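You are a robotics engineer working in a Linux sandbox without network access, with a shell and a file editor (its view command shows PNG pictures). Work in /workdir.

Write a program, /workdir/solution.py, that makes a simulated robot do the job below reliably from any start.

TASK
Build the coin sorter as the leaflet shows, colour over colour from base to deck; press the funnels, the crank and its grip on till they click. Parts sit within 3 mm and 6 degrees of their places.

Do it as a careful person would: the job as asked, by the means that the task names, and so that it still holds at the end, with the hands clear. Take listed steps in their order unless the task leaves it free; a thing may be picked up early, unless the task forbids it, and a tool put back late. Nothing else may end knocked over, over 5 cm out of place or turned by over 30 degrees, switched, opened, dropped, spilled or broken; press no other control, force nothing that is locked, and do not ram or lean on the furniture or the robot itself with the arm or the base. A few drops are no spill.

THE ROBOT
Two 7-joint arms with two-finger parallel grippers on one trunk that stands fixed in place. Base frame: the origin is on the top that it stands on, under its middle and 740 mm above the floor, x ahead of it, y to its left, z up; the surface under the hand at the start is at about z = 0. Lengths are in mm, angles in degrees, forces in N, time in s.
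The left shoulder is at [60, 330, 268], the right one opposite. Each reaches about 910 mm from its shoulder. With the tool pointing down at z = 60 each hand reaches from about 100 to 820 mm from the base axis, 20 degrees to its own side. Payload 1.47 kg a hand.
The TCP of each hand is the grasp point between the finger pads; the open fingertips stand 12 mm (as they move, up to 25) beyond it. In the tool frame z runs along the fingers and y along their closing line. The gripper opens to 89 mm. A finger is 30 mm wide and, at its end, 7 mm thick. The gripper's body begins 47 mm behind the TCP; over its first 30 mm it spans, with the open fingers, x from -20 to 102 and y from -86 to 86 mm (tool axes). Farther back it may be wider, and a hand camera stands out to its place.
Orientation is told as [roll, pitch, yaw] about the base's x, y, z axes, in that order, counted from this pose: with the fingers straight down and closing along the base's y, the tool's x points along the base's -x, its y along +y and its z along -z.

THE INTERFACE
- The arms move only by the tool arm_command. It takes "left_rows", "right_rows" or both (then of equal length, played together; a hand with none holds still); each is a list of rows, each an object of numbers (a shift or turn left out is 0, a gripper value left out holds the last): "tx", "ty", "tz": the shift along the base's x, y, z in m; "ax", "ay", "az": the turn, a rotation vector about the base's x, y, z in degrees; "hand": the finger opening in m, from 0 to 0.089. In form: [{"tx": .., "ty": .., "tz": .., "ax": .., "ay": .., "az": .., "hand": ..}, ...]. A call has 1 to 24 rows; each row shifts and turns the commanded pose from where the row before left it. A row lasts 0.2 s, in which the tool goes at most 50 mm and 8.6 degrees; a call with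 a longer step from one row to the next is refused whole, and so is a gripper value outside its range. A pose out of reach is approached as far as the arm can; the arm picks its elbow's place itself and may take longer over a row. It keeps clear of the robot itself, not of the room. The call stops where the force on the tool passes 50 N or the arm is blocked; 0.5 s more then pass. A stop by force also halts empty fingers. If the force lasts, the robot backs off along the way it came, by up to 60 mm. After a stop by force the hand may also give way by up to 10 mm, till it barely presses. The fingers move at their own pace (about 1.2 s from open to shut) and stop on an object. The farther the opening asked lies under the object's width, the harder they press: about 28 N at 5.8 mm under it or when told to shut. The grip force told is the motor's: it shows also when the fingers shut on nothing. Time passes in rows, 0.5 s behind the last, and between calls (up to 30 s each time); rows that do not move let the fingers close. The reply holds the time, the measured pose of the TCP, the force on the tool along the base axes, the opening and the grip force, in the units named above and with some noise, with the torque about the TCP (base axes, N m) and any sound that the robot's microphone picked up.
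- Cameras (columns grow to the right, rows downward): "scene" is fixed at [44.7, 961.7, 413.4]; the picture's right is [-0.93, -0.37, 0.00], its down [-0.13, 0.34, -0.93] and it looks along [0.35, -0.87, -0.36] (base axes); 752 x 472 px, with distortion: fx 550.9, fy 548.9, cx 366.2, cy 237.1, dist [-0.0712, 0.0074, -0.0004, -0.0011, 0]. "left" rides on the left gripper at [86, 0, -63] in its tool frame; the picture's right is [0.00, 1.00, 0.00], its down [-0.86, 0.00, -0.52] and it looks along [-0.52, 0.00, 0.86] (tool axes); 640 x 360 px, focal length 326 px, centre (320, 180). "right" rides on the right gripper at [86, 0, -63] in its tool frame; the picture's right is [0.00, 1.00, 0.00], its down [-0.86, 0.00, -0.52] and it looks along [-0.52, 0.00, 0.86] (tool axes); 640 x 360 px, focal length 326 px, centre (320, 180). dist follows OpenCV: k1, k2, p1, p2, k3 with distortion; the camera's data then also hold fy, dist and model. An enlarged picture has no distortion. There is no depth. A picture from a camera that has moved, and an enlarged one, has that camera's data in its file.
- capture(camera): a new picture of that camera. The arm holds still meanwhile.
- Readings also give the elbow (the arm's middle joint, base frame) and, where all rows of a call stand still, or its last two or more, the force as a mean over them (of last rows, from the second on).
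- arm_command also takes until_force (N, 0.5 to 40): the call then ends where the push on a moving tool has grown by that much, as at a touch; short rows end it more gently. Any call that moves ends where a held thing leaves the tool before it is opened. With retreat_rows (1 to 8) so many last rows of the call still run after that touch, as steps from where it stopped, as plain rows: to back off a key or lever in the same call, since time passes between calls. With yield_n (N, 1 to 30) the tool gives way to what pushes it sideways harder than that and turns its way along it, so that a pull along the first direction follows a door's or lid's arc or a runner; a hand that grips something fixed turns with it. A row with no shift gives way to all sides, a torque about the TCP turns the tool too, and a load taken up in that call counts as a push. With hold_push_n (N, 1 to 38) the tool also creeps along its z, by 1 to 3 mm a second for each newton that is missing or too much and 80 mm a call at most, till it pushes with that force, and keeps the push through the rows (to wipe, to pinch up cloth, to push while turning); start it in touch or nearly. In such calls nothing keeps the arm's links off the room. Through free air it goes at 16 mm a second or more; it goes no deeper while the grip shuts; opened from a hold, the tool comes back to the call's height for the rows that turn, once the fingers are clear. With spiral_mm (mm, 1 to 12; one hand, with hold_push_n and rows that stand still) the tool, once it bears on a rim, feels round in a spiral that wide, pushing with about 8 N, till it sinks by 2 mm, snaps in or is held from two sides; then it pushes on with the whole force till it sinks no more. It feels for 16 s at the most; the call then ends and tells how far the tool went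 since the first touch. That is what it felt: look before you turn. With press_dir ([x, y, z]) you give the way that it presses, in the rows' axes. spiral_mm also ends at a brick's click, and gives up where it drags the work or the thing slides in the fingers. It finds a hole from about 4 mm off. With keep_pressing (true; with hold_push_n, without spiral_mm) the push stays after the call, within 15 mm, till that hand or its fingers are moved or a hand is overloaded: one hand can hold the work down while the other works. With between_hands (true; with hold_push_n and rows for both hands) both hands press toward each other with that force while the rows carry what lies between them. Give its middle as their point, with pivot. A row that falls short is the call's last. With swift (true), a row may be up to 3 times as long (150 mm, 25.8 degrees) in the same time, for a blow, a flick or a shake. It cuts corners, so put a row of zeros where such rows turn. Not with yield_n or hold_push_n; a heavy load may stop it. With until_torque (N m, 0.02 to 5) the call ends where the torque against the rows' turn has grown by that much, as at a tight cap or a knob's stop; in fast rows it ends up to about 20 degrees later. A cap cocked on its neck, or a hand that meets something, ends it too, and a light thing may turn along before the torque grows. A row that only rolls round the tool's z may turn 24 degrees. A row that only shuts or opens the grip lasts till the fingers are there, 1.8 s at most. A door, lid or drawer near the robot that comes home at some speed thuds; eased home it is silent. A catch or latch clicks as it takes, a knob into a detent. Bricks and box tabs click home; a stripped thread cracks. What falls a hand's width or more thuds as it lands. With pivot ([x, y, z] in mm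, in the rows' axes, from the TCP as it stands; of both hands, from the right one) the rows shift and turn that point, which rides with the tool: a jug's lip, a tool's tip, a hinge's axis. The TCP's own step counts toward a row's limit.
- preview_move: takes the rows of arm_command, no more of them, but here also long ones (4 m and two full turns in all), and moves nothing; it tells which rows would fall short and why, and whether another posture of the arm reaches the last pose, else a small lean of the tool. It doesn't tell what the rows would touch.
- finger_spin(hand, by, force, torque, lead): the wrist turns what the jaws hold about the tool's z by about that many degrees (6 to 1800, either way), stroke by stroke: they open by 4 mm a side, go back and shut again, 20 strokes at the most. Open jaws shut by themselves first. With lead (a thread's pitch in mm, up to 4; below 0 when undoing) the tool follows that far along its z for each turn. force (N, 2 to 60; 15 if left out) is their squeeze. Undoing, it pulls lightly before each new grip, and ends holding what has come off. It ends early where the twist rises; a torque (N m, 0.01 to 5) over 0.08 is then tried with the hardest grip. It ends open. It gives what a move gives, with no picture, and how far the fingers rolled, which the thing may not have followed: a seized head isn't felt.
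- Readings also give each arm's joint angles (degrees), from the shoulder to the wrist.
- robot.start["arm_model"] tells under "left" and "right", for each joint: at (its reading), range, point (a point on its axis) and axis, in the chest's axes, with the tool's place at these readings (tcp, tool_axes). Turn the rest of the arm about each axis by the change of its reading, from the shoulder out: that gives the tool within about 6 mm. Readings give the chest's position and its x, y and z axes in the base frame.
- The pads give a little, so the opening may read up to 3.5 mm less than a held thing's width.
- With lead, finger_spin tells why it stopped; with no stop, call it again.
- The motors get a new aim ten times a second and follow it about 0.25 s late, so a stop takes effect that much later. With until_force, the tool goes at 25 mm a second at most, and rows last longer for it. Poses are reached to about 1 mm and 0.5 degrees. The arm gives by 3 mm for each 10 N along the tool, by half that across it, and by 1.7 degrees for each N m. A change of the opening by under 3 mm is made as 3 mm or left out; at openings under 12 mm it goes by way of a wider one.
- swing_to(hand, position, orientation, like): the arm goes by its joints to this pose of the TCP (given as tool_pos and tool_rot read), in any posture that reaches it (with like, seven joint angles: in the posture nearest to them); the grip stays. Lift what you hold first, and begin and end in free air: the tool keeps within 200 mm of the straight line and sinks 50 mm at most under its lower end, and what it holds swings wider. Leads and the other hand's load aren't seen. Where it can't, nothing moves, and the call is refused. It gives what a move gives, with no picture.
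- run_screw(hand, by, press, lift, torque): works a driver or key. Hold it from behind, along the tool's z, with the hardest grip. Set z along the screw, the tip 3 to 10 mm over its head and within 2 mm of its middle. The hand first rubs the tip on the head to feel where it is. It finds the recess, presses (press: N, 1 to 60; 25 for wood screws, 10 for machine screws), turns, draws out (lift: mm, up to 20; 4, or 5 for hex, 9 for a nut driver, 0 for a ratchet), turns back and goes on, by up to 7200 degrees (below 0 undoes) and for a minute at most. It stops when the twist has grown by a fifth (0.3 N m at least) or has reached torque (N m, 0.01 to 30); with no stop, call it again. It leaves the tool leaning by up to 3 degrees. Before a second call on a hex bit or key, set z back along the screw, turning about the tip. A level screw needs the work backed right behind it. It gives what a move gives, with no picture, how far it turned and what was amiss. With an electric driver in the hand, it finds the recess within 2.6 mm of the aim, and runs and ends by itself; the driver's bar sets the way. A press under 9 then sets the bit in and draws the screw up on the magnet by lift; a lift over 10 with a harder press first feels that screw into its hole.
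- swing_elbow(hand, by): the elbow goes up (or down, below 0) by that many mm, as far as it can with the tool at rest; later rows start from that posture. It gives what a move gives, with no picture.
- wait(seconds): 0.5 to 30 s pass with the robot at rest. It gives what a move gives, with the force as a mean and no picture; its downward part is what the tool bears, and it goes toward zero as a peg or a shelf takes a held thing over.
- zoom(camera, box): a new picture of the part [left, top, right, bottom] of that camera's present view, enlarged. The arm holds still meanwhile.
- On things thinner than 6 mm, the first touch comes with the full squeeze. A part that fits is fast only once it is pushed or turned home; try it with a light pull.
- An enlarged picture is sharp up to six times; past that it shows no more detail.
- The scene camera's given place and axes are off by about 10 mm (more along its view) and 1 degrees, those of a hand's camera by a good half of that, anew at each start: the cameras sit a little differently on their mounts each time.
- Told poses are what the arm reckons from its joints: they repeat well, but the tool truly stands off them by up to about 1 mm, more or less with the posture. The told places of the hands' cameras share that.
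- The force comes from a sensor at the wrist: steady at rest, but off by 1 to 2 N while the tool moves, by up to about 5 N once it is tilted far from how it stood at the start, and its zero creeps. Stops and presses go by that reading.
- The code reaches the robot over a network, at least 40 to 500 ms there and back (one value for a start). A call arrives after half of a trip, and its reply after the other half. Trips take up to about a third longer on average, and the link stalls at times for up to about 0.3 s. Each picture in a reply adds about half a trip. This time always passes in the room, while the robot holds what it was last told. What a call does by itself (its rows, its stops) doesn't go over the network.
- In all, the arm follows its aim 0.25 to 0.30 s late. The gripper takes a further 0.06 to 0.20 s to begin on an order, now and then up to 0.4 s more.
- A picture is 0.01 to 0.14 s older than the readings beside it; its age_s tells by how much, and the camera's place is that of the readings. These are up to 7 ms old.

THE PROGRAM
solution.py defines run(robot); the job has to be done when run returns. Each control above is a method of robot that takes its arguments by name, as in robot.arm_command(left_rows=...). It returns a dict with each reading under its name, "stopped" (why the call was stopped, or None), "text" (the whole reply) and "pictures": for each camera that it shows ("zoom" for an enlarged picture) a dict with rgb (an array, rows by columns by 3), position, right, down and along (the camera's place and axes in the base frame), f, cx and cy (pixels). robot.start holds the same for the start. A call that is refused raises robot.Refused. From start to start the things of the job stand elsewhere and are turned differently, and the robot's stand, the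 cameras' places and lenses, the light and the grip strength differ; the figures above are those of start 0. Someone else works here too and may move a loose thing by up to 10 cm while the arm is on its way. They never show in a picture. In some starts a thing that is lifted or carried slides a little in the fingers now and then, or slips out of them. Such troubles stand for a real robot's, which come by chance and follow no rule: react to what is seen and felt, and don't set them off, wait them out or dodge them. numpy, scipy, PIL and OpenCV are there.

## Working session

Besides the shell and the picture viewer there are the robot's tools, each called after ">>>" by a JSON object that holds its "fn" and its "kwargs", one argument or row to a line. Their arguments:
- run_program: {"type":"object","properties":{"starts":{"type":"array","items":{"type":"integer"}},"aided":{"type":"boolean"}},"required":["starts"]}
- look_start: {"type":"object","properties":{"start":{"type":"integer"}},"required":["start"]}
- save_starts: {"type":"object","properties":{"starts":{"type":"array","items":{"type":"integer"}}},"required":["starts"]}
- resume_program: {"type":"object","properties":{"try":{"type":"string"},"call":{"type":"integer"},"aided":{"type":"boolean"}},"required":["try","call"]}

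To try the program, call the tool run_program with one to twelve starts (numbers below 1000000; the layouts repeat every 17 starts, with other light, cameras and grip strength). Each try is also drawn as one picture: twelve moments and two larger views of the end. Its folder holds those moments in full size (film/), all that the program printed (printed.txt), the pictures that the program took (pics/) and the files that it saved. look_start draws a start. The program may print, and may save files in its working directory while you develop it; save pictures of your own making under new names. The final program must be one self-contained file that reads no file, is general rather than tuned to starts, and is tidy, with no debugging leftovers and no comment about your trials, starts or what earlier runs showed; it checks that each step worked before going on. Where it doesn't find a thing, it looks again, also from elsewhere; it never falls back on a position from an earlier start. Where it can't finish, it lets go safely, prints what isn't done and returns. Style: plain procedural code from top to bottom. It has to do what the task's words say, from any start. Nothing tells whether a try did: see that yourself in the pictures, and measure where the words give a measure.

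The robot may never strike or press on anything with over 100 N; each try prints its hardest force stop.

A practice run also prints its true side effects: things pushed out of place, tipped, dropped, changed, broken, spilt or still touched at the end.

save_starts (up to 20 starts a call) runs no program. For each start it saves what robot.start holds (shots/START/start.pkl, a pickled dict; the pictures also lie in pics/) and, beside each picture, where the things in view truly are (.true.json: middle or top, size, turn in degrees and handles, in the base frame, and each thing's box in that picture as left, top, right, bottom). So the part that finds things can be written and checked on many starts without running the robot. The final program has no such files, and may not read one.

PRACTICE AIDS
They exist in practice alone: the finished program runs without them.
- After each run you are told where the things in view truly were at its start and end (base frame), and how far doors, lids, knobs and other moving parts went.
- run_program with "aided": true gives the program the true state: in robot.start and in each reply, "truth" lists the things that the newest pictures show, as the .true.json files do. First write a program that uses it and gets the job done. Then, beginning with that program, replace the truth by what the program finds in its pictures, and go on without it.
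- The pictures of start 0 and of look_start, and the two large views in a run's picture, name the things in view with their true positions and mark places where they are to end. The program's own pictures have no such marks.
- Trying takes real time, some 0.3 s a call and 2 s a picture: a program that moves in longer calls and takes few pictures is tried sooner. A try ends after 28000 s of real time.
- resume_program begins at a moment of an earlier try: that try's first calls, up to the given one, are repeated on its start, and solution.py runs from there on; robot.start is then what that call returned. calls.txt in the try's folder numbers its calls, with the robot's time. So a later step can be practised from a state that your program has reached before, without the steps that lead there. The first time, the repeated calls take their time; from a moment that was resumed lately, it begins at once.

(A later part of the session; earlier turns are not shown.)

```bash
cd /workdir/dev; cat src/c_*.py src/d_*.py src/e_*.py
```

```text
# ---------------------------------------------------------------- taking pictures

CAMERA_TILT = 31.2
CAMERA = shift(86, 0, -63) @ turn(1, -CAMERA_TILT) @ turn(2, 90)
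FOCAL, PICTURE = 326.4, np.array([640, 360])


def photograph(job, arm, item=None, margin=12):
    """A picture from the hand's camera; with a thing given, it is enlarged to just hold that with a margin."""
    pause(job)
    box = None
    if item is not None:
        corners = np.mgrid[-1:2:2, -1:2:2, -1:2:2].reshape(3, -1).T
        points = place(item.pose, item.middle + corners * (item.high - item.middle + margin))
        seen = place(inverse(tool_of(job, arm) @ CAMERA @ arm.mount), points)
        pixels = seen[:, :2] / np.maximum(seen[:, 2:], 1) * FOCAL + PICTURE / 2
        share = max((np.ptp(pixels, axis=0) / PICTURE).max(), 0.25)
        if share < 0.8:
            half = np.array([16, 9]) * int(share * 20 + 1)
            centre = np.clip((pixels.min(0) + pixels.max(0)) / 2, half, PICTURE - half).astype(int)
            box = np.r_[centre - half, centre + half].tolist()
    if box is None:
        picture = order(job, 'capture', camera=arm.name)['pictures'][arm.name]
    else:
        picture = order(job, 'zoom', camera=arm.name, box=box)['pictures']['zoom']
    tool = tool_of(job, arm)
    return Record(arm=arm, rgb=picture['rgb'], tool=tool, focal=picture['f'],
                  centre=np.array([picture['cx'], picture['cy']]) - 0.5,
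                  fingers=thing('fingers', finger_solids(opening_of(job, arm)), tool), layers={})


def camera_of(shot):
    return shot.tool @ CAMERA @ shot.arm.mount


def in_plain_sight(eye, points, things):
    """Which of the points an eye sees past the things."""
    rays = points[:, None] + unit(eye - points)[:, None] * (np.linspace(1.2, 14, 50) ** 2)[:, None]
    return distance(things, rays, 0.0).min(1) > -0.2


def sight_is_clear(job, arm, joints, target):
    """Whether the camera, in this posture, sees the target past the robot's own links."""
    other = other_arm(job, arm)
    own, radii, tool = arm_balls(arm, joints)
    others, other_radii, _ = arm_balls(other, other.rest)
    links = len(arm.balls)
    centres, radii = np.r_[own[0, :links], others[0]], np.r_[radii[:links], other_radii]
    ray = np.linspace(place(tool[0], CAMERA[:3, 3]), target, 25)[3:-2]
    screens = [item for item in job.room if item.name in ('foot', 'stand', 'mast', 'leaflet')]
    return (norm(ray[:, None] - centres) - radii).min() > 10 and distance(screens, ray, 15).min() > 10


def go_and_face(job, arms, target, reach, lean=0.0, elsewhere=(), item=None):
    """Bring a hand's camera to look at the target from that far off, and tell which arm it is.

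    The view leans from the vertical by about lean; it comes from another side than the places in elsewhere,
    and from one where little hides the thing.
    """
    points = target[None] + 10 * UP if item is None else place(item.pose, item.skin[::len(item.skin) // 30 + 1])
    for _ in range(5):
        options = []
        for tilt, yaw in ((tilt, yaw) for tilt in (0, 15, 30, 45) for yaw in range(0, 360, 30)):
            camera = shift(*target) @ turn(2, yaw + 90) @ turn(0, 180 - tilt) @ shift(z=-reach)
            tool = camera @ inverse(CAMERA)
            sameness = sum(max(0, 40 - angle_between(unit(eye - target), -camera[:3, 2])) for eye in elsewhere)
            shown = in_plain_sight(camera[:3, 3], points, seen_things(job, item)).mean()
            for arm in arms:
                balls = hand_balls(job, arm)
                gap = room_for(obstacles(job), place(tool, balls[:, :3]), balls[:, 3])
                found = best_posture(job, arm, [tool]) if gap > 20 else None
                if found and sight_is_clear(job, arm, found[1], target):
                    cost = found[0] + 2 * abs(tilt - lean) + 3 * sameness - 150 * shown + 15 * arm.resting
                    options.append((cost, arm, found[1]))
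        if not options:
            reach += 50
            continue
        _, arm, joints = min(options, key=first)
        try:
            travel(job, arm, joints)
            return arm
        except Setback:
            continue
    raise Setback('no camera can be brought to look there')


def look_around(job, arms, target, views, item=None, margin=25):
    """Pictures of a place, or of the thing there, each from another side; views are their distances and leans."""
    shots = []
    for reach, lean in views:
        arm = go_and_face(job, arms, target, reach, lean, [camera_of(shot)[:3, 3] for shot in shots], item)
        arms = [arm]
        shots.append(photograph(job, arm, item, margin))
    return shots
# ---------------------------------------------------------------- fitting models to pictures

def project(shot, points):
    camera = camera_of(shot)
    seen = (points - camera[:3, 3]) @ camera[:3, :3]
    return seen[..., :2] / np.maximum(seen[..., 2:], 1) * shot.focal + shot.centre


def in_picture(pixels, border=3):
    return ((pixels > border) & (pixels < PICTURE - 1 - border)).all(-1)


def creases_of(item):
    """Points along the edges of a model: place, direction, the two faces' normals, and how the edge bends."""
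    spacing = max(3.0, norm(item.high - item.low) / 40)
    rows = []

    def add(*fields):
        count = max(len(field) for field in fields if np.ndim(field) == 2)
        rows.append(np.hstack([np.broadcast_to(field, (count, np.shape(field)[-1])) for field in fields]))

    def circle(centre, radius, before, after, bend):
        count = max(12, int(2 * np.pi * radius / spacing))
        out = np.c_[around(1, np.arange(count) * 360 / count), np.zeros(count)]
        add(centre + radius * out, np.cross(UP, out), before[0] * out + before[1] * UP,
            after[0] * out + after[1] * UP, [bend])

    def line(a, b, before, after, bend):
        count = int(norm(b - a) / spacing) + 1
        add(a + (np.arange(count)[:, None] + 0.5) / count * (b - a), unit(b - a), before, after, [bend])

    for solid in item.solids:
        following = np.roll(solid.outline, -1, 0)
        normals = unit(following - solid.outline) @ [[0, -1], [1, 0]]
        for a, b, before, after in zip(solid.outline, following, np.roll(normals, 1, 0), normals):
            bend = np.degrees(np.arctan2(before[0] * after[1] - before[1] * after[0], before @ after))
            if solid.axis is None:
                bottom, top, side = solid.low[2], solid.high[2], np.r_[after, 0]
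                line(np.r_[a, top], np.r_[b, top], side, UP, 90)
                line(np.r_[a, bottom], np.r_[b, bottom], side, -UP, 90)
                line(np.r_[a, bottom], np.r_[a, top], np.r_[before, 0], side, bend)
            elif a[0] > 0:
                circle(np.r_[solid.axis, a[1]], a[0], before, after, bend)
    for x, y, z, radius in item.marks:
        face = (0, np.sign(z - item.low[2] - 0.1))
        circle(np.array([x, y, z]), radius, face, face, 90)
    return np.vstack(rows)


def contours(item, eye):
    """Points and directions of the lines that a model shows to an eye, all in the model's own frame."""
    if not hasattr(item, 'creases'):
        item.creases = creases_of(item)
    points, directions, before, after, bend = np.split(item.creases, [3, 6, 9, 12], axis=1)
    facing = np.c_[((eye - points) * before).sum(1), ((eye - points) * after).sum(1)] > 0
    shown = (facing.all(1) & (np.abs(bend[:, 0]) > 60)) | ((facing.sum(1) == 1) & (bend[:, 0] > 0))
    points, directions = [points[shown]], [directions[shown]]
    for solid in (solid for solid in item.solids if solid.axis is not None):
        towards = eye[:2] - solid.axis
        for a, b in zip(solid.outline, np.roll(solid.outline, -1, 0)):
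            outward, upward = b[1] - a[1], a[0] - b[0]
            cosine = (outward * a[0] + upward * (a[1] - eye[2])) / max(outward * norm(towards), 1e-9)
            if outward > 2 and abs(cosine) < 0.95:
                for side in (-1, 1):
                    out = around(1, np.degrees(np.arctan2(towards[1], towards[0]) + side * np.arccos(cosine)))
                    ends = np.r_[solid.axis + a[0] * out, a[1]], np.r_[solid.axis + b[0] * out, b[1]]
                    points.append(np.linspace(*ends, int(outward / 3) + 3)[1:-1])
                    directions.append(np.tile(unit(ends[1] - ends[0]), (len(points[-1]), 1)))
    return np.vstack(points), np.vstack(directions)


def unhidden(shot, points, things):
    """Which of the points the picture shows, past the things and the fingers."""
    eye = camera_of(shot)[:3, 3]
    shown = in_picture(project(shot, points)) & (points[:, 2] > -3)
    rays = np.linspace(points[shown], eye, 60)[:-4].swapaxes(0, 1)
    shown[shown] = in_plain_sight(eye, points[shown], things) & (distance([shot.fingers], rays, 3.0).min(1) > 2)
    return shown


def shown_contours(shot, item, pose, things=()):
    points, directions = contours(item, place(inverse(pose), camera_of(shot)[:3, 3]))
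    shown = unhidden(shot, place(pose, points), [posed(item, pose), *things])
    return points[shown], directions[shown]


def picture_lines(shot, pose, points, directions):
    """Where contour points lie in the picture, and which way they run there."""
    pixels = project(shot, place(pose, points))
    return pixels, unit(project(shot, place(pose, points + 0.1 * directions)) - pixels)


def sample(layer, pixels):
    spots = pixels.reshape(-1, pixels.shape[-2], 2).astype(np.float32)
    values = cv2.remap(layer, spots, None, cv2.INTER_LINEAR, borderMode=cv2.BORDER_REPLICATE)
    return values.reshape(pixels.shape[:-1] + layer.shape[2:])


def tones(shot):
    """The picture, smoothed, on a scale on which edges count alike in light and shade."""
    if 'tones' not in shot.layers:
        shot.layers['tones'] = np.log(cv2.GaussianBlur(shot.rgb.astype(np.float32), (0, 0), 0.9) + 25)
    return shot.layers['tones']


def edges_near(shot, pixels, along, width):
    """For each point of a line, the offset across it of the likeliest edge; NaN where there is none."""
    across = along @ [[0, 1], [-1, 0]]
    offsets = np.arange(-width - 1.5, width + 1.6, 0.5)
    strip = pixels[:, None] + offsets[:, None] * across[:, None]
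    behind, here, ahead = (sample(tones(shot), strip + step * along[:, None]) for step in (-1.5, 0, 1.5))
    mean = (behind + here + ahead) / 3
    strength = norm(mean[:, 2:] - mean[:, :-2])
    askew = norm(ahead - behind)[:, 2:-2] / 3
    left, peak, right = strength[:, :-2], strength[:, 1:-1], strength[:, 2:]
    offsets = offsets[2:-2] + 0.25 * np.clip((left - right) / np.minimum(left + right - 2 * peak, -1e-6), -1, 1)
    merit = np.sqrt(np.minimum(peak, 0.4)) * np.exp(-(offsets / width) ** 2)
    merit *= (peak >= left) & (peak >= right) & (peak > 0.035) & (askew < 0.5 * peak)
    best = np.arange(len(pixels)), merit.argmax(1)
    return np.where(merit[best] > 0, offsets[best], np.nan)


def fit(item, pose, shots, slack, things=(), axes=np.eye(3), widths=(5, 3, 2, 1.5), mount_slack=()):
    """Shift and turn a model until its contours lie on the edges in the pictures.

    slack tells how far it may be off, in mm along the axes and in degrees about them. With mount_slack,
    the mount of the pictures' camera is put right as well. Gives the pose and the share of the contours found.
    """
    arm, mount = shots[0].arm, shots[0].arm.mount
    spread = np.r_[slack, mount_slack]

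    def state(scaled):
        change = scaled * spread
        if len(mount_slack):
            arm.mount = varied(mount, change[6:])
        return varied(pose, np.r_[axes @ change[:3], axes @ change[3:6]], item.middle)

    def misses(scaled, matches):
        moved = state(scaled)
        return [((project(shot, place(moved, points)) - edges) * across).sum(1)
                for shot, points, edges, across in matches]

    scaled, lines, share = np.zeros(len(spread)), [], 0.0
    for round_, width in enumerate(widths):
        moved, matches = state(scaled), []
        if round_ in (0, 2):
            lines = [(shot, *shown_contours(shot, item, moved, things)) for shot in shots]
            lines = [line for line in lines if len(line[1]) > 8]
        for shot, points, directions in lines:
            pixels, along = picture_lines(shot, moved, points, directions)
            offsets, across = edges_near(shot, pixels, along, width), along @ [[0, 1], [-1, 0]]
            found = np.isfinite(offsets)
            matches.append((shot, points[found], (pixels + offsets[:, None] * across)[found], across[found]))
        if sum(len(match[1]) for match in matches) < 8:
            return moved, 0.0
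        for _ in range(3):
            miss = np.concatenate(misses(scaled, matches))
            slopes = np.array([np.concatenate(misses(scaled + step, matches)) - miss
                               for step in 1e-3 * np.eye(len(spread))]) / 1e-3
            weights = min(1, 40 * len(matches) / len(miss)) / (1 + (3 * miss / width) ** 2) / (width / 3) ** 2
            scaled -= np.linalg.solve(slopes * weights @ slopes.T + np.eye(len(spread)),
                                      slopes * weights @ miss + scaled)
        share = np.exp(-np.concatenate(misses(scaled, matches)) ** 2 / 2).sum() / sum(len(line[1]) for line in lines)
    return state(scaled), share
# ---------------------------------------------------------------- finding things

BENCH = np.array([(-60.0, -450.0), (700.0, 660.0)])
# For each colour, the ramps of hue, saturation and brightness within which a pixel counts as it.
COLOURS = {
    'red': ((-30, -12, 12, 19), (0.15, 0.3, 9, 10), (0.1, 0.2, 9, 10)),
    'orange': ((12, 19, 28.5, 32), (0.25, 0.42, 9, 10), (0.15, 0.3, 9, 10)),
    'yellow': ((35.5, 39.5, 56, 70), (0.25, 0.38, 9, 10), (0.2, 0.4, 9, 10)),
    'green': ((60, 90, 150, 165), (0.1, 0.22, 9, 10), (0.08, 0.16, 9, 10)),
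    'blue': ((180, 200, 235, 255), (0.12, 0.25, 9, 10), (0.08, 0.16, 9, 10)),
    'wood': ((27, 30.5, 38, 42), (0.2, 0.3, 0.62, 0.75), (0.4, 0.6, 9, 10)),
    'cream': ((-99, -98, 998, 999), (-2, -1, 0.27, 0.38), (0.65, 1.0, 9, 10)),
    'dark': ((-99, -98, 998, 999), (-2, -1, 0.3, 0.55), (-2, -1, 0.6, 1.6)),
    'steel': ((-99, -98, 998, 999), (-2, -1, 0.45, 0.7), (-2, -1, 9, 10)),
}


def balance_white(arm, shots):
    """Set a camera's colour gains by the bench's wood, which fills most of the pictures."""
    spots = np.mgrid[100:550:10, -400:600:10, 0:1].reshape(3, -1).T
    pixels = np.vstack([sample(shot.rgb, project(shot, spots[unhidden(shot, spots, [])])) for shot in shots]) + 1.0
    tint = np.log(pixels / pixels[:, 1:2])
    warmth = tint[:, 0] - tint[:, 2]
    arm.gains = np.exp([0.19, 0, -0.33] - np.median(tint[warmth > np.median(warmth)], 0))


def colour_layer(shot, colour):
    """How well each pixel fits a colour, from 0 to 1."""
    if 'hsv' not in shot.layers:
        balanced = cv2.GaussianBlur(shot.rgb, (0, 0), 1) * shot.arm.gains
        hsv = cv2.cvtColor(balanced.astype(np.float32), cv2.COLOR_RGB2HSV)
        shot.layers['hsv'] = (hsv[..., 0] + 60) % 360 - 60, hsv[..., 1], hsv[..., 2] / 140
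    if colour not in shot.layers:
        fits = [np.interp(values, ramp, (0, 1, 1, 0)) for values, ramp in zip(shot.layers['hsv'], COLOURS[colour])]
        shot.layers[colour] = np.prod(fits, 0).astype(np.float32)
    return shot.layers[colour]


def edge_layers(shot, reach):
    """For each of eight directions, how clear (0 to 255) an edge runs that way within reach of each pixel."""
    if 'edges' not in shot.layers:
        dx, dy = (cv2.Sobel(tones(shot), cv2.CV_32F, *axis, scale=1 / 8) for axis in ((1, 0), (0, 1)))
        slopes = np.array([norm(dx * s - dy * c) for c, s in around(1, np.arange(8) * 22.5).tolist()])
        clear = np.clip((slopes - 1.5 * np.roll(slopes, 4, 0) - 0.02) / 0.09, 0, 1)
        shot.layers['edges'] = (clear * 255).astype(np.uint8)
    kernel = cv2.getStructuringElement(cv2.MORPH_ELLIPSE if reach < 8 else cv2.MORPH_RECT, (2 * reach + 1,) * 2)
    return np.array([cv2.dilate(layer, kernel).ravel() for layer in shot.layers['edges']])


def open_view(shot, things):
    """1 at the pixels that neither the fingers nor the things cover."""
    mask = np.zeros(PICTURE[::-1], np.uint8)
    mask[2:-2, 2:-2] = 1
    for item in [shot.fingers, *things]:
        for solid in item.solids:
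            corners = place(item.pose, surface([solid], 25.0))
            corners = corners[place(inverse(camera_of(shot)), corners)[:, 2] > 30]
            if len(corners) > 2:
                cv2.fillConvexPoly(mask, cv2.convexHull(project(shot, corners).astype(np.int32)), 0)
    return mask


def pixel_numbers(shot, points, shifts):
    """The number of the pixel under each point, for each shift of them all; those outside fall on the border."""
    camera = camera_of(shot)
    seen = ((points - camera[:3, 3]) @ camera[:3, :3]).T.astype(np.float32)
    seen = seen[:, None] + (shifts @ camera[:3, :3]).T.astype(np.float32)[..., None]
    scale = np.float32(shot.focal) / np.maximum(seen[2], 1)
    column, row = (np.clip(seen[k] * scale + np.float32(shot.centre[k] + 0.5), 0, PICTURE[k] - 1) for k in (0, 1))
    return row.astype(np.int32) * PICTURE[0] + column.astype(np.int32)


def pixel_size(shot, pose):
    """About how many mm a pixel covers at the height of a pose."""
    return (camera_of(shot)[2, 3] - pose[2, 3]) / shot.focal


def resting_poses(item, rests):
    """The poses in which a thing may lie on the bench, with its middle over the origin."""
    poses = []
    for rest in rests:
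        period = item.period if abs(rest[2, 2]) > 0.999 else 180 if item.two_ended else 360
        yaws = np.arange(0, period or 1, 10 if item.period else 15)
        poses += [grounded(item, pose) for pose in turn(2, yaws) @ rest]
    return poses


def search_view(item, pose, shot, things, grain):
    """What a search for the thing needs of a picture: its open pixels, its edges, and the pixels worth trying."""
    pixel = pixel_size(shot, pose)
    mask = open_view(shot, things)
    colour, points = next(iter(item.paint.items()))
    span = int(norm(item.middle - points).mean() / pixel) + 1
    coloured = cv2.blur(colour_layer(shot, colour) * mask, (2 * span + 1,) * 2) > 0.02
    crossed = edge_layers(shot, span)
    likely = (coloured & (mask > 0)).ravel() & (np.minimum(crossed[:4], crossed[4:]).max(0) > 128)
    edges = sum(edge_layers(shot, max(1, round(reach * grain / pixel))) // 2 for reach in (0.8, 1.6))
    return Record(shot=shot, mask=mask.ravel(), likely=likely, edges=edges)


def guesses(item, shots, things, area, rests, heights):
    """Poses within an area in which the thing's contours and colours roughly fit the pictures, the best first."""
    level = shift(z=min(heights))
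    grain = max(norm(item.high - item.low) / 64, min(pixel_size(shot, level) for shot in shots))
    steps = np.arange(-23, 24, 2) * grain
    grid = np.stack(np.meshgrid(steps, steps, heights), -1).reshape(-1, 3)
    screens = [other for other in things if other.name not in ('base', 'deck') or other.pose[2, 3] > max(heights)]
    views = [search_view(item, level, shot, screens, grain) for shot in shots]
    poses, found = resting_poses(item, rests), []
    centre = np.array([[0, 0, min(place(poses[0], item.middle)[2], 60)]])
    for x, y in np.mgrid[tuple(slice(low + 24 * grain, high + 24 * grain, 48 * grain)
                               for low, high in area.T)].reshape(2, -1).T:
        shifts = grid + (x, y, 0)
        shifts = shifts[(shifts[:, :2] < area[1]).all(1) & (distance(things, shifts + 6 * UP, 5.0) > 0)]
        pixels = [pixel_numbers(view.shot, centre, shifts)[:, 0] for view in views]
        seeing = [view for view, numbers in zip(views, pixels) if view.mask[numbers].any()]
        shifts = shifts[np.any([view.likely[numbers] for view, numbers in zip(views, pixels)], 0)]
        for pose in poses if len(shifts) else ():
            found += best_shifts(item, pose, seeing, shifts)
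    return sorted((guess for guess in found if guess[0] > 0.1), key=first, reverse=True)


def best_shifts(item, pose, views, shifts):
    """The score and the shifted pose for the best of the shifts at each height."""
    painted, counted = np.zeros((2, len(item.paint), len(shifts)))
    for view in views:
        for k, (colour, points) in enumerate(item.paint.items()):
            pixels = pixel_numbers(view.shot, place(pose, points), shifts)
            painted[k] += (colour_layer(view.shot, colour).ravel()[pixels] * view.mask[pixels]).sum(1)
            counted[k] += view.mask[pixels].sum(1)
    painted = (painted / (counted + 2)).mean(0)
    likely = painted > max(0.25, 0.6 * painted.max())
    if not likely.any():
        return []
    shifts, lined, counted = shifts[likely], 0, 0
    there = shift(*shifts.mean(0)) @ pose
    for view in views:
        eye = place(inverse(there), camera_of(view.shot)[:3, 3])
        points, directions = contours(item, eye)
        chosen = np.arange(0, len(points), len(points) // 70 + 1)
        chosen = chosen[in_plain_sight(eye, points[chosen], [posed(item, np.eye(4))])]
        points, directions = points[chosen], directions[chosen]
        along = picture_lines(view.shot, there, points, directions)[1]
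        way = np.round(np.arctan2(along[:, 1], along[:, 0]) * 8 / np.pi).astype(int) % 8
        pixels = pixel_numbers(view.shot, place(pose, points), shifts)
        lined += (view.edges[way, pixels] * view.mask[pixels]).mean(1) / 255
        counted += view.mask[pixels].mean(1)
    scores = lined / (counted + 0.4) * np.sqrt(painted[likely])
    best = [np.argmax(scores * (shifts[:, 2] == height)) for height in np.unique(shifts[:, 2])]
    return [(scores[k], shift(*shifts[k]) @ pose) for k in best]


def paint_match(item, pose, shots, things=()):
    """How well the colours in the pictures fit the thing in this pose, from 0 to 1."""
    matches = []
    for colour, points in item.paint.items():
        points = place(pose, points)
        values = [sample(colour_layer(shot, colour), project(shot, points))[unhidden(shot, points, things)]
                  for shot in shots]
        matches.append(np.concatenate(values))
    return np.mean([values.mean() for values in matches if len(values)] or [0])


def shown_part(item, pose, shots, things):
    """The largest part of the thing that one of the pictures shows, from 0 to 1."""
    return max(unhidden(shot, place(pose, item.skin[::len(item.skin) // 60 + 1]), things).mean() for shot in shots)


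def settle(item, pose, shots, things, doubt):
    """Fit a thing that lies about, at most about doubt off the pose. Gives (quality, pose).

    It keeps its lean unless it fits clearly better with another.
    """
    pixels = doubt / min(pixel_size(shot, pose) for shot in shots)
    if pixels > 4:
        pose = fit(item, pose, shots, [2 * doubt, 2 * doubt, 3, 0.05, 0.05, 8], things,
                   widths=np.linspace(min(1.5 * pixels, 20), 6, 3))[0]
    kept, kept_share = fit(item, pose, shots, [6, 6, 4, 0.05, 0.05, 10], things)
    tilted, tilted_share = fit(item, kept, shots, [4, 4, 4, 10, 10, 5], things)
    better = tilted_share > kept_share + 0.08 and angle_between(tilted[:3, 2], kept[:3, 2]) < 9.5
    pose, share = (tilted, tilted_share) if better else (kept, kept_share)
    askew = 4 < angle_between(pose[:3, 2], UP) % 90 < 86
    return share * min(1, paint_match(item, pose, shots, things) / 0.6) * (1 - 0.1 * askew), pose


def find(item, shots, things, area=BENCH, rests=None, heights=(0, TRAY_TOP), in_view=0.7):
    """The quality and the pose of the thing's best fit among those that lie free of the other things.

    A fit counts less where the pictures show less of the thing than the part in_view.
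    """
    results, tried = [(0.0, None)], []
    grain = norm(item.high - item.low) / 64
    for score, pose in guesses(item, shots, things, area, item.rests if rests is None else rests, heights):
        middle = place(pose, item.middle)
        alike = [other for other in tried if norm(place(other, item.middle) - middle) < 20 * grain]
        alike = [other for other in alike if norm(other[2] - pose[2]) < 0.01]
        if len(alike) > 1 or any(np.abs(other - pose)[:3, :3].max() < 0.4 for other in alike):
            continue
        if len(tried) == 16 or score < 0.6 * max(results, key=first)[0]:
            break
        tried.append(pose)
        quality, pose = settle(item, pose, shots, things, 2 * grain)
        skin = place(pose, item.skin)
        if (distance(things, np.r_[skin, skin + 6 * UP], 0.0).min() > -2.5
                and all(norm(place(pose, item.middle) - spot) > 15 for spot in item.ruled_out)):
            results.append((quality * min(1, shown_part(item, pose, shots, things) / in_view), pose))
    return max(results, key=first)
```

```bash
cd /workdir/dev; cat src/f_*.py src/g_*.py
```

```text
# ---------------------------------------------------------------- learning where everything is

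FOUND = 0.42
SURVEY = {'right': [(430, -260), (430, 0), (160, -220), (160, 20)],
          'left': [(430, 240), (430, 480), (200, 480), (190, 240)]}
SEARCH_ORDER = ['base', 'deck', 'hopper ring', 'star wheel', 'funnel', 'tube', 'pillar', 'crank', 'grip']


def area_around(point, reach):
    return np.array([point[:2] - reach, point[:2] + reach])


def loose_parts(job):
    return [item for item in job.kit if item not in job.built and not item.missing]


def look_over_bench(job, lean):
    """Pictures of the whole bench, from the hands that are free."""
    shots = []
    for name, targets in SURVEY.items():
        for target in targets:
            for arm in sorted(free_arms(job), key=lambda arm: arm.name != name):
                try:
                    go_and_face(job, [arm], np.array([*target, 0.0]), 430, lean)
                except Setback:
                    continue
                if opening_of(job, arm) < OPEN - 5:
                    set_fingers(job, arm, OPEN)
                shots.append(photograph(job, arm))
                break
    if not shots:
        raise Setback('the bench cannot be looked over')
    return shots


def calibrate(job, arm, base):
    """Learn how the camera truly sits on this hand, from pictures of the base."""
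    for _ in range(3):
        views = [(330, 15), (290, 30), (290, 30), (340, 45), (330, 30)]
        shots = look_around(job, [arm], middle_of(base), views, base, margin=0)
        sightings = [(shot, *find(base, [shot], [], area_around(middle_of(base), 95), heights=(0,))) for shot in shots]
        sightings = [(shot, pose) for shot, quality, pose in sightings if quality > 0.3]
        if len(sightings) < 3:
            continue
        corners = np.c_[CORNERS, np.full(4, base.high[2])]
        pixels = [project(shot, place(pose, corners)) for shot, pose in sightings]
        last = sightings[-1][1]
        rough = shift(*last[:2, 3]) @ turn(2, np.degrees(np.arctan2(last[1, 0], last[0, 0])))

        def misses(change):
            arm.mount = varied(np.eye(4), change[:6])
            base.pose = rough @ shift(*change[6:8]) @ turn(2, change[8])
            return np.concatenate([(project(shot, place(base.pose, corners)) - seen).ravel()
                                   for (shot, _), seen in zip(sightings, pixels)] + [change[:3] / 6, change[3:6]])

        misses(least_squares(misses, np.zeros(9), loss='soft_l1').x)
        base.pose, share = fit(base, base.pose, shots, [3, 3, 0.01, 0.01, 0.01, 2], widths=(8, 5, 3, 2, 1.5),
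                               mount_slack=[4, 4, 6, 1, 1, 1])
        if share > 0.55:
            return
    raise Setback(f'the {arm.name} camera cannot be calibrated on the base')


def heights_for(item):
    """What a part may lie on: the bench, a tray, the deck's strips or what it was last seen on."""
    heights = [0, TRAY_TOP] + [20] * (item.kind == 'deck')
    last = 0 if item.missing else underside(item, item.pose)
    return heights + [last] * bool(last > max(heights) + 4)


def note_pose(item, quality, pose):
    """Take a pose that was found for a part, if it is good enough; a round part gets its x axis upmost."""
    item.missing = quality < FOUND
    if not item.missing:
        upright = item.period or abs(pose[2, 2]) > 0.999
        item.pose = pose if upright else pose @ turn(2, np.degrees(np.arctan2(pose[2, 1], pose[2, 0])))
    return not item.missing


def inspect(job, item):
    """Look closely from two sides at where a part seems to be, and tell whether it is there."""
    middle, reach = middle_of(item), 190 + norm(item.high - item.low) / 2
    shots = look_around(job, free_arms(job), middle, [(reach, 35)] * 2, item)
    return note_pose(item, *find(item, shots, seen_things(job, item), area_around(middle, 15),
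                                 heights=heights_for(item)))


def check_loose_parts(job, shots):
    """Mark as missing the loose parts that the pictures should show and do not."""
    for item in loose_parts(job):
        things = seen_things(job, item)
        showing = [shot for shot in shots if shown_part(item, item.pose, [shot], things) > 0.9]
        if showing and settle(item, item.pose, showing, things, 3)[0] < 0.25:
            item.missing = True


def locate(job, item):
    """Search for a missing part: round the place where it was last, then over the whole bench from new angles."""
    item.ruled_out = []
    heights = [0, TRAY_TOP, 21] + [place(other.pose, 6 * UP)[2] for other in job.built if other.kind == 'deck']
    for lean in ([None] if item.pose is not None else []) + [15, 30]:
        if lean is None:
            target = middle_of(item) * (1, 1, 0)
            shots, area = look_around(job, free_arms(job), target, [(420, 15)] * 2), area_around(target, 180)
        else:
            shots, area = look_over_bench(job, lean), BENCH
        check_loose_parts(job, shots)
        for _ in range(3):
            quality, pose = find(item, shots, seen_things(job), area, heights=heights)
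            if not note_pose(item, 1.25 * quality, pose):
                break
            if inspect(job, item):
                item.ruled_out = []
                return True
            item.ruled_out.append(middle_of(item))
    return False


def survey(job):
    """Find the base, calibrate both cameras on it, and find the leaflet and the parts."""
    base, leaflet = job.kit[0], make_leaflet()
    unknown = thing('unknown', [block(90, 900, -900, 900, 0, 130), block(490, 900, -900, 900, 0, 280)], np.eye(4))
    job.room.append(unknown)
    for arm in job.arms.values():
        choose_rest(job, arm)
    shots = job.overview
    for lean in (0, 15, 30):
        shots += look_over_bench(job, lean)
        for arm in {shot.arm for shot in shots}:
            balance_white(arm, [shot for shot in shots if shot.arm is arm])
        if note_pose(base, *max((find(base, [shot], [], heights=(0,)) for shot in shots), key=first)):
            break
    else:
        raise Setback('the base is not to be found')
    for arm in reversed(job.arms.values()):
        calibrate(job, arm, base)
    quality, pose = find(leaflet, shots, [], heights=(0,))
    job.room.append(thing('leaflet', leaflet.solids, pose) if quality > 0.15 else
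                    thing('leaflet', [block(510, 900, -900, 900, 0, 280)], np.eye(4)))
    doubtful = []
    for item in sorted(job.kit[1:], key=lambda item: SEARCH_ORDER.index(item.kind)):
        rests = item.rests[:1] if item.kind in ('pillar', 'crank') else item.rests
        quality, pose = find(item, shots, seen_things(job), rests=rests, heights=heights_for(item))
        if note_pose(item, quality, pose) and (quality < 0.52 or item.kind == 'grip'):
            doubtful.append(item)
    job.room += [thing('holder', [lathe([(10, 0), (17, 0), (17, 21), (10, 21)])], shift(*item.pose[:2, 3]))
                 for item in loose_parts(job) if item.kind == 'pillar']
    if not any(item.missing for item in job.kit):
        job.room.remove(unknown)
    for item in doubtful:
        inspect(job, item)
    for item in job.kit:
        if item.missing:
            locate(job, item)
    job.room = [item for item in job.room if item is not unknown]
# ---------------------------------------------------------------- planning a transfer

CRUISING_HEIGHT = 135.0
PICK_PLAY, RELEASE_PLAY = 14.0, 10.0


def grasp_of(width, low, tilt=0, frame=LEVEL, across=None, cost=0):
    """A way to hold a part: the tool's pose in the part's frame, leaning by tilt from the z axis of a frame on it.

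    The fingers reach down to the height low in that frame, and by across past its axis.
    """
    cos, sin = around(1, abs(tilt))
    across = 15 * cos + 10 * sin if across is None else across
    tip = shift(np.sign(tilt) * (15 * cos - across), 0, low + 15 * sin)
    pose = frame @ tip @ turn(1, tilt) @ FINGERS_DOWN @ shift(z=-fingertip(width))
    return Record(pose=pose, width=width, cost=cost + 0.8 * abs(tilt) + 5 * (tilt < 0))


def grasps_of(item):
    """The ways to hold a part, the best first."""
    slight, width = (0, 20, -20), 2 * item.high[1]
    if item.kind == 'deck':
        grasps = [grasp_of(12, 9, tilt, frame) for tilt in slight for frame in turn(2, range(0, 360, 30))]
    elif item.kind == 'hopper ring':
        grasps = [grasp_of(5, 14, tilt, frame) for tilt in slight for frame in shift(60.6) @ turn(2, (90, 270))]
    elif item.kind == 'star wheel':
        grasps = [grasp_of(26, 22, tilt, frame) for tilt in slight for frame in turn(2, (0, 30, 60))]
    elif item.kind == 'crank':
        grasps = [grasp_of(22, 2.5, tilt, frame) for tilt in slight for frame in shift(3) @ turn(2, (0, 180))]
    else:
        low, low_aslant = {'tube': (38, 28), 'funnel': (13, 7), 'pillar': (74, 62), 'grip': (8, 2.5)}[item.kind]
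        grasps = [grasp_of(width, low - abs(tilt) / 6, tilt) for tilt in (0, 15, -15, 30, -30)]
        grasps += [grasp_of(width, low_aslant, side * tilt, across=min(width / 2 - 2.5, 12))
                   for tilt in (45, 60, 75, 90) for side in (1, -1)]
    if item.kind == 'grip':
        endways = shift(z=15) @ turn(2, 90) @ turn(0, 90) @ turn(2, (0, 180))
        grasps += [grasp_of(30, -8, 0, frame, cost=90) for frame in endways]
    return sorted(grasps, key=lambda grasp: grasp.cost)


def stations(item, pose, grasp, depth=12):
    """Poses of the tool about a grasp: drawn far back, just clear of the part, at it, and lifted with it."""
    tool = pose @ grasp
    clear = fingertip(0) - place(inverse(grasp), item.skin)[:, 2].min() + 8
    far = np.clip((CRUISING_HEIGHT + 25 - tool[2, 3]) / max(-tool[2, 2], 0.1), clear + 40, max(150, clear + 40))
    rise = max(CRUISING_HEIGHT - underside(item, pose), depth + 25)
    return tool @ shift(z=-far), tool @ shift(z=-clear), tool, shift(z=rise) @ tool


def crowding(job, item, pose, grasp, opening, depth=12):
    """How tight it is for the gripper on its way to and from a grasp; infinite where it would touch something."""
    far, near, tool, lifted = stations(item, pose, grasp, depth)
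    balls = gripper_balls(opening)
    centres = place(np.array([far, near, (near + tool) / 2, tool, (tool + lifted) / 2, lifted]), balls[:, :3])
    radii = balls[:, 3] + 4 * (balls[:, 3] > 0)
    if (centres[..., 2] - radii).min() < np.clip(underside(item, pose), 0, TRAY_TOP) + 1:
        return np.inf
    gaps = (distance(obstacles(job, [item]), centres, radii + 20) - radii).min(0)
    return np.inf if gaps.min() < 1.2 else (np.exp(-gaps / 5) * (1 + radii / 2)).sum()


def best_way(job, arm, item, poses, grasp, width, depth=None):
    """The best of the poses of a part to take it in, or with a depth to put it in: (cost, pose, joints) or None."""
    options, play = [], PICK_PLAY if depth is None else RELEASE_PLAY
    for pose in poses:
        tight = crowding(job, item, pose, grasp, width + play, depth or 12) if (pose @ grasp)[2, 2] < 0.1 else np.inf
        if np.isfinite(tight):
            far, _, tool, lifted = stations(item, pose, grasp, depth or 12)
            found = best_posture(job, arm, [far, tool, lifted] if depth is None else [lifted, tool, far])
            options += [(tight + found[0], pose, found[1])] if found else []
    return min(options, key=first, default=None)


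def plan_transfer(job, item, goals, depth):
    """The best arm and grasp to take a part from where it is to one of the goals, or None."""
    best, poses = None, same_poses(item, item.pose)
    if item.two_ended:
        poses = np.concatenate([poses, poses @ end_over_end(item)])
    for grasp in grasps_of(item):
        if best and best.cost < grasp.cost + 45:
            break
        for arm in job.arms.values():
            take = best_way(job, arm, item, poses, grasp.pose, grasp.width)
            put = take and best_way(job, arm, item, goals, grasp.pose, grasp.width, depth)
            cost = put and grasp.cost + take[0] + put[0] + 10 * arm.resting
            if put and (best is None or cost < best.cost):
                best = Record(cost=cost, arm=arm, grasp=grasp.pose, width=grasp.width, pose=take[1], joints=take[2])
    return best


def plan_step(job, step):
    return plan_transfer(job, step.item, same_poses(step.item, goal_of(step)), step.depth)


def plan_ahead(job, step):
    """The plan for a step as it would be once the steps before it are done."""
    poses = [item.pose for item in job.kit]
    for earlier in job.steps[:job.steps.index(step)]:
        earlier.item.pose = goal_of(earlier)
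    plan = plan_step(job, step)
    for item, pose in zip(job.kit, poses):
        item.pose = pose
    return plan


def spare_places(job, item):
    """Up to three spots of bare bench that have much room about them, the best first."""
    spots = np.mgrid[140:520:20, -380:600:20, 0:1].reshape(3, -1).T.astype(float)
    radius = norm(item.high - item.low) / 2 + 12
    patch = np.vstack([around(radius * share, range(0, 360, 30)) for share in (0.4, 1)])
    patches = spots[:, None] + np.c_[patch, np.zeros(len(patch))]
    bare = np.max([(sample(colour_layer(shot, 'wood'), project(shot, patches))
                    * in_picture(project(shot, patches))).mean(1) for shot in job.overview], 0)
    room = distance(obstacles(job, [item]), spots + 15 * UP, 120.0)
    room = np.minimum(room, distance(job.kit[:1], spots, 200.0) - 50)
    stretch = np.min([norm(spots[:, :2] - arm.shoulder[:2]) for arm in job.arms.values()], 0)
    merit, chosen = room - np.abs(stretch - 380) / 6, []
    for k in np.argsort(-merit):
        if bare[k] > 0.85 and room[k] > radius and all(norm(spots[k] - spot) > 90 for spot in chosen):
            chosen.append(spots[k])
    return chosen[:3]


def places_aside(job, item):
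    """Sets of poses to put a part down in: upright if it stands well, else lying with its top toward the robot."""
    sets = [turn(2, range(0, 360, 30)) @ grounded(item, LEVEL)] * (item.kind != 'pillar')
    for rest in (rest for rest in item.rests if abs(rest[2, 2]) < 0.5 and not item.period):
        lying = turn(2, (-120, -90, -60)) @ grounded(item, rest)
        sets.append(np.concatenate([lying @ turn(2, 90), lying @ turn(2, 270)]))
    spots = spare_places(job, item)
    return [shift(*spot) @ poses for poses in sets for spot in spots]
```

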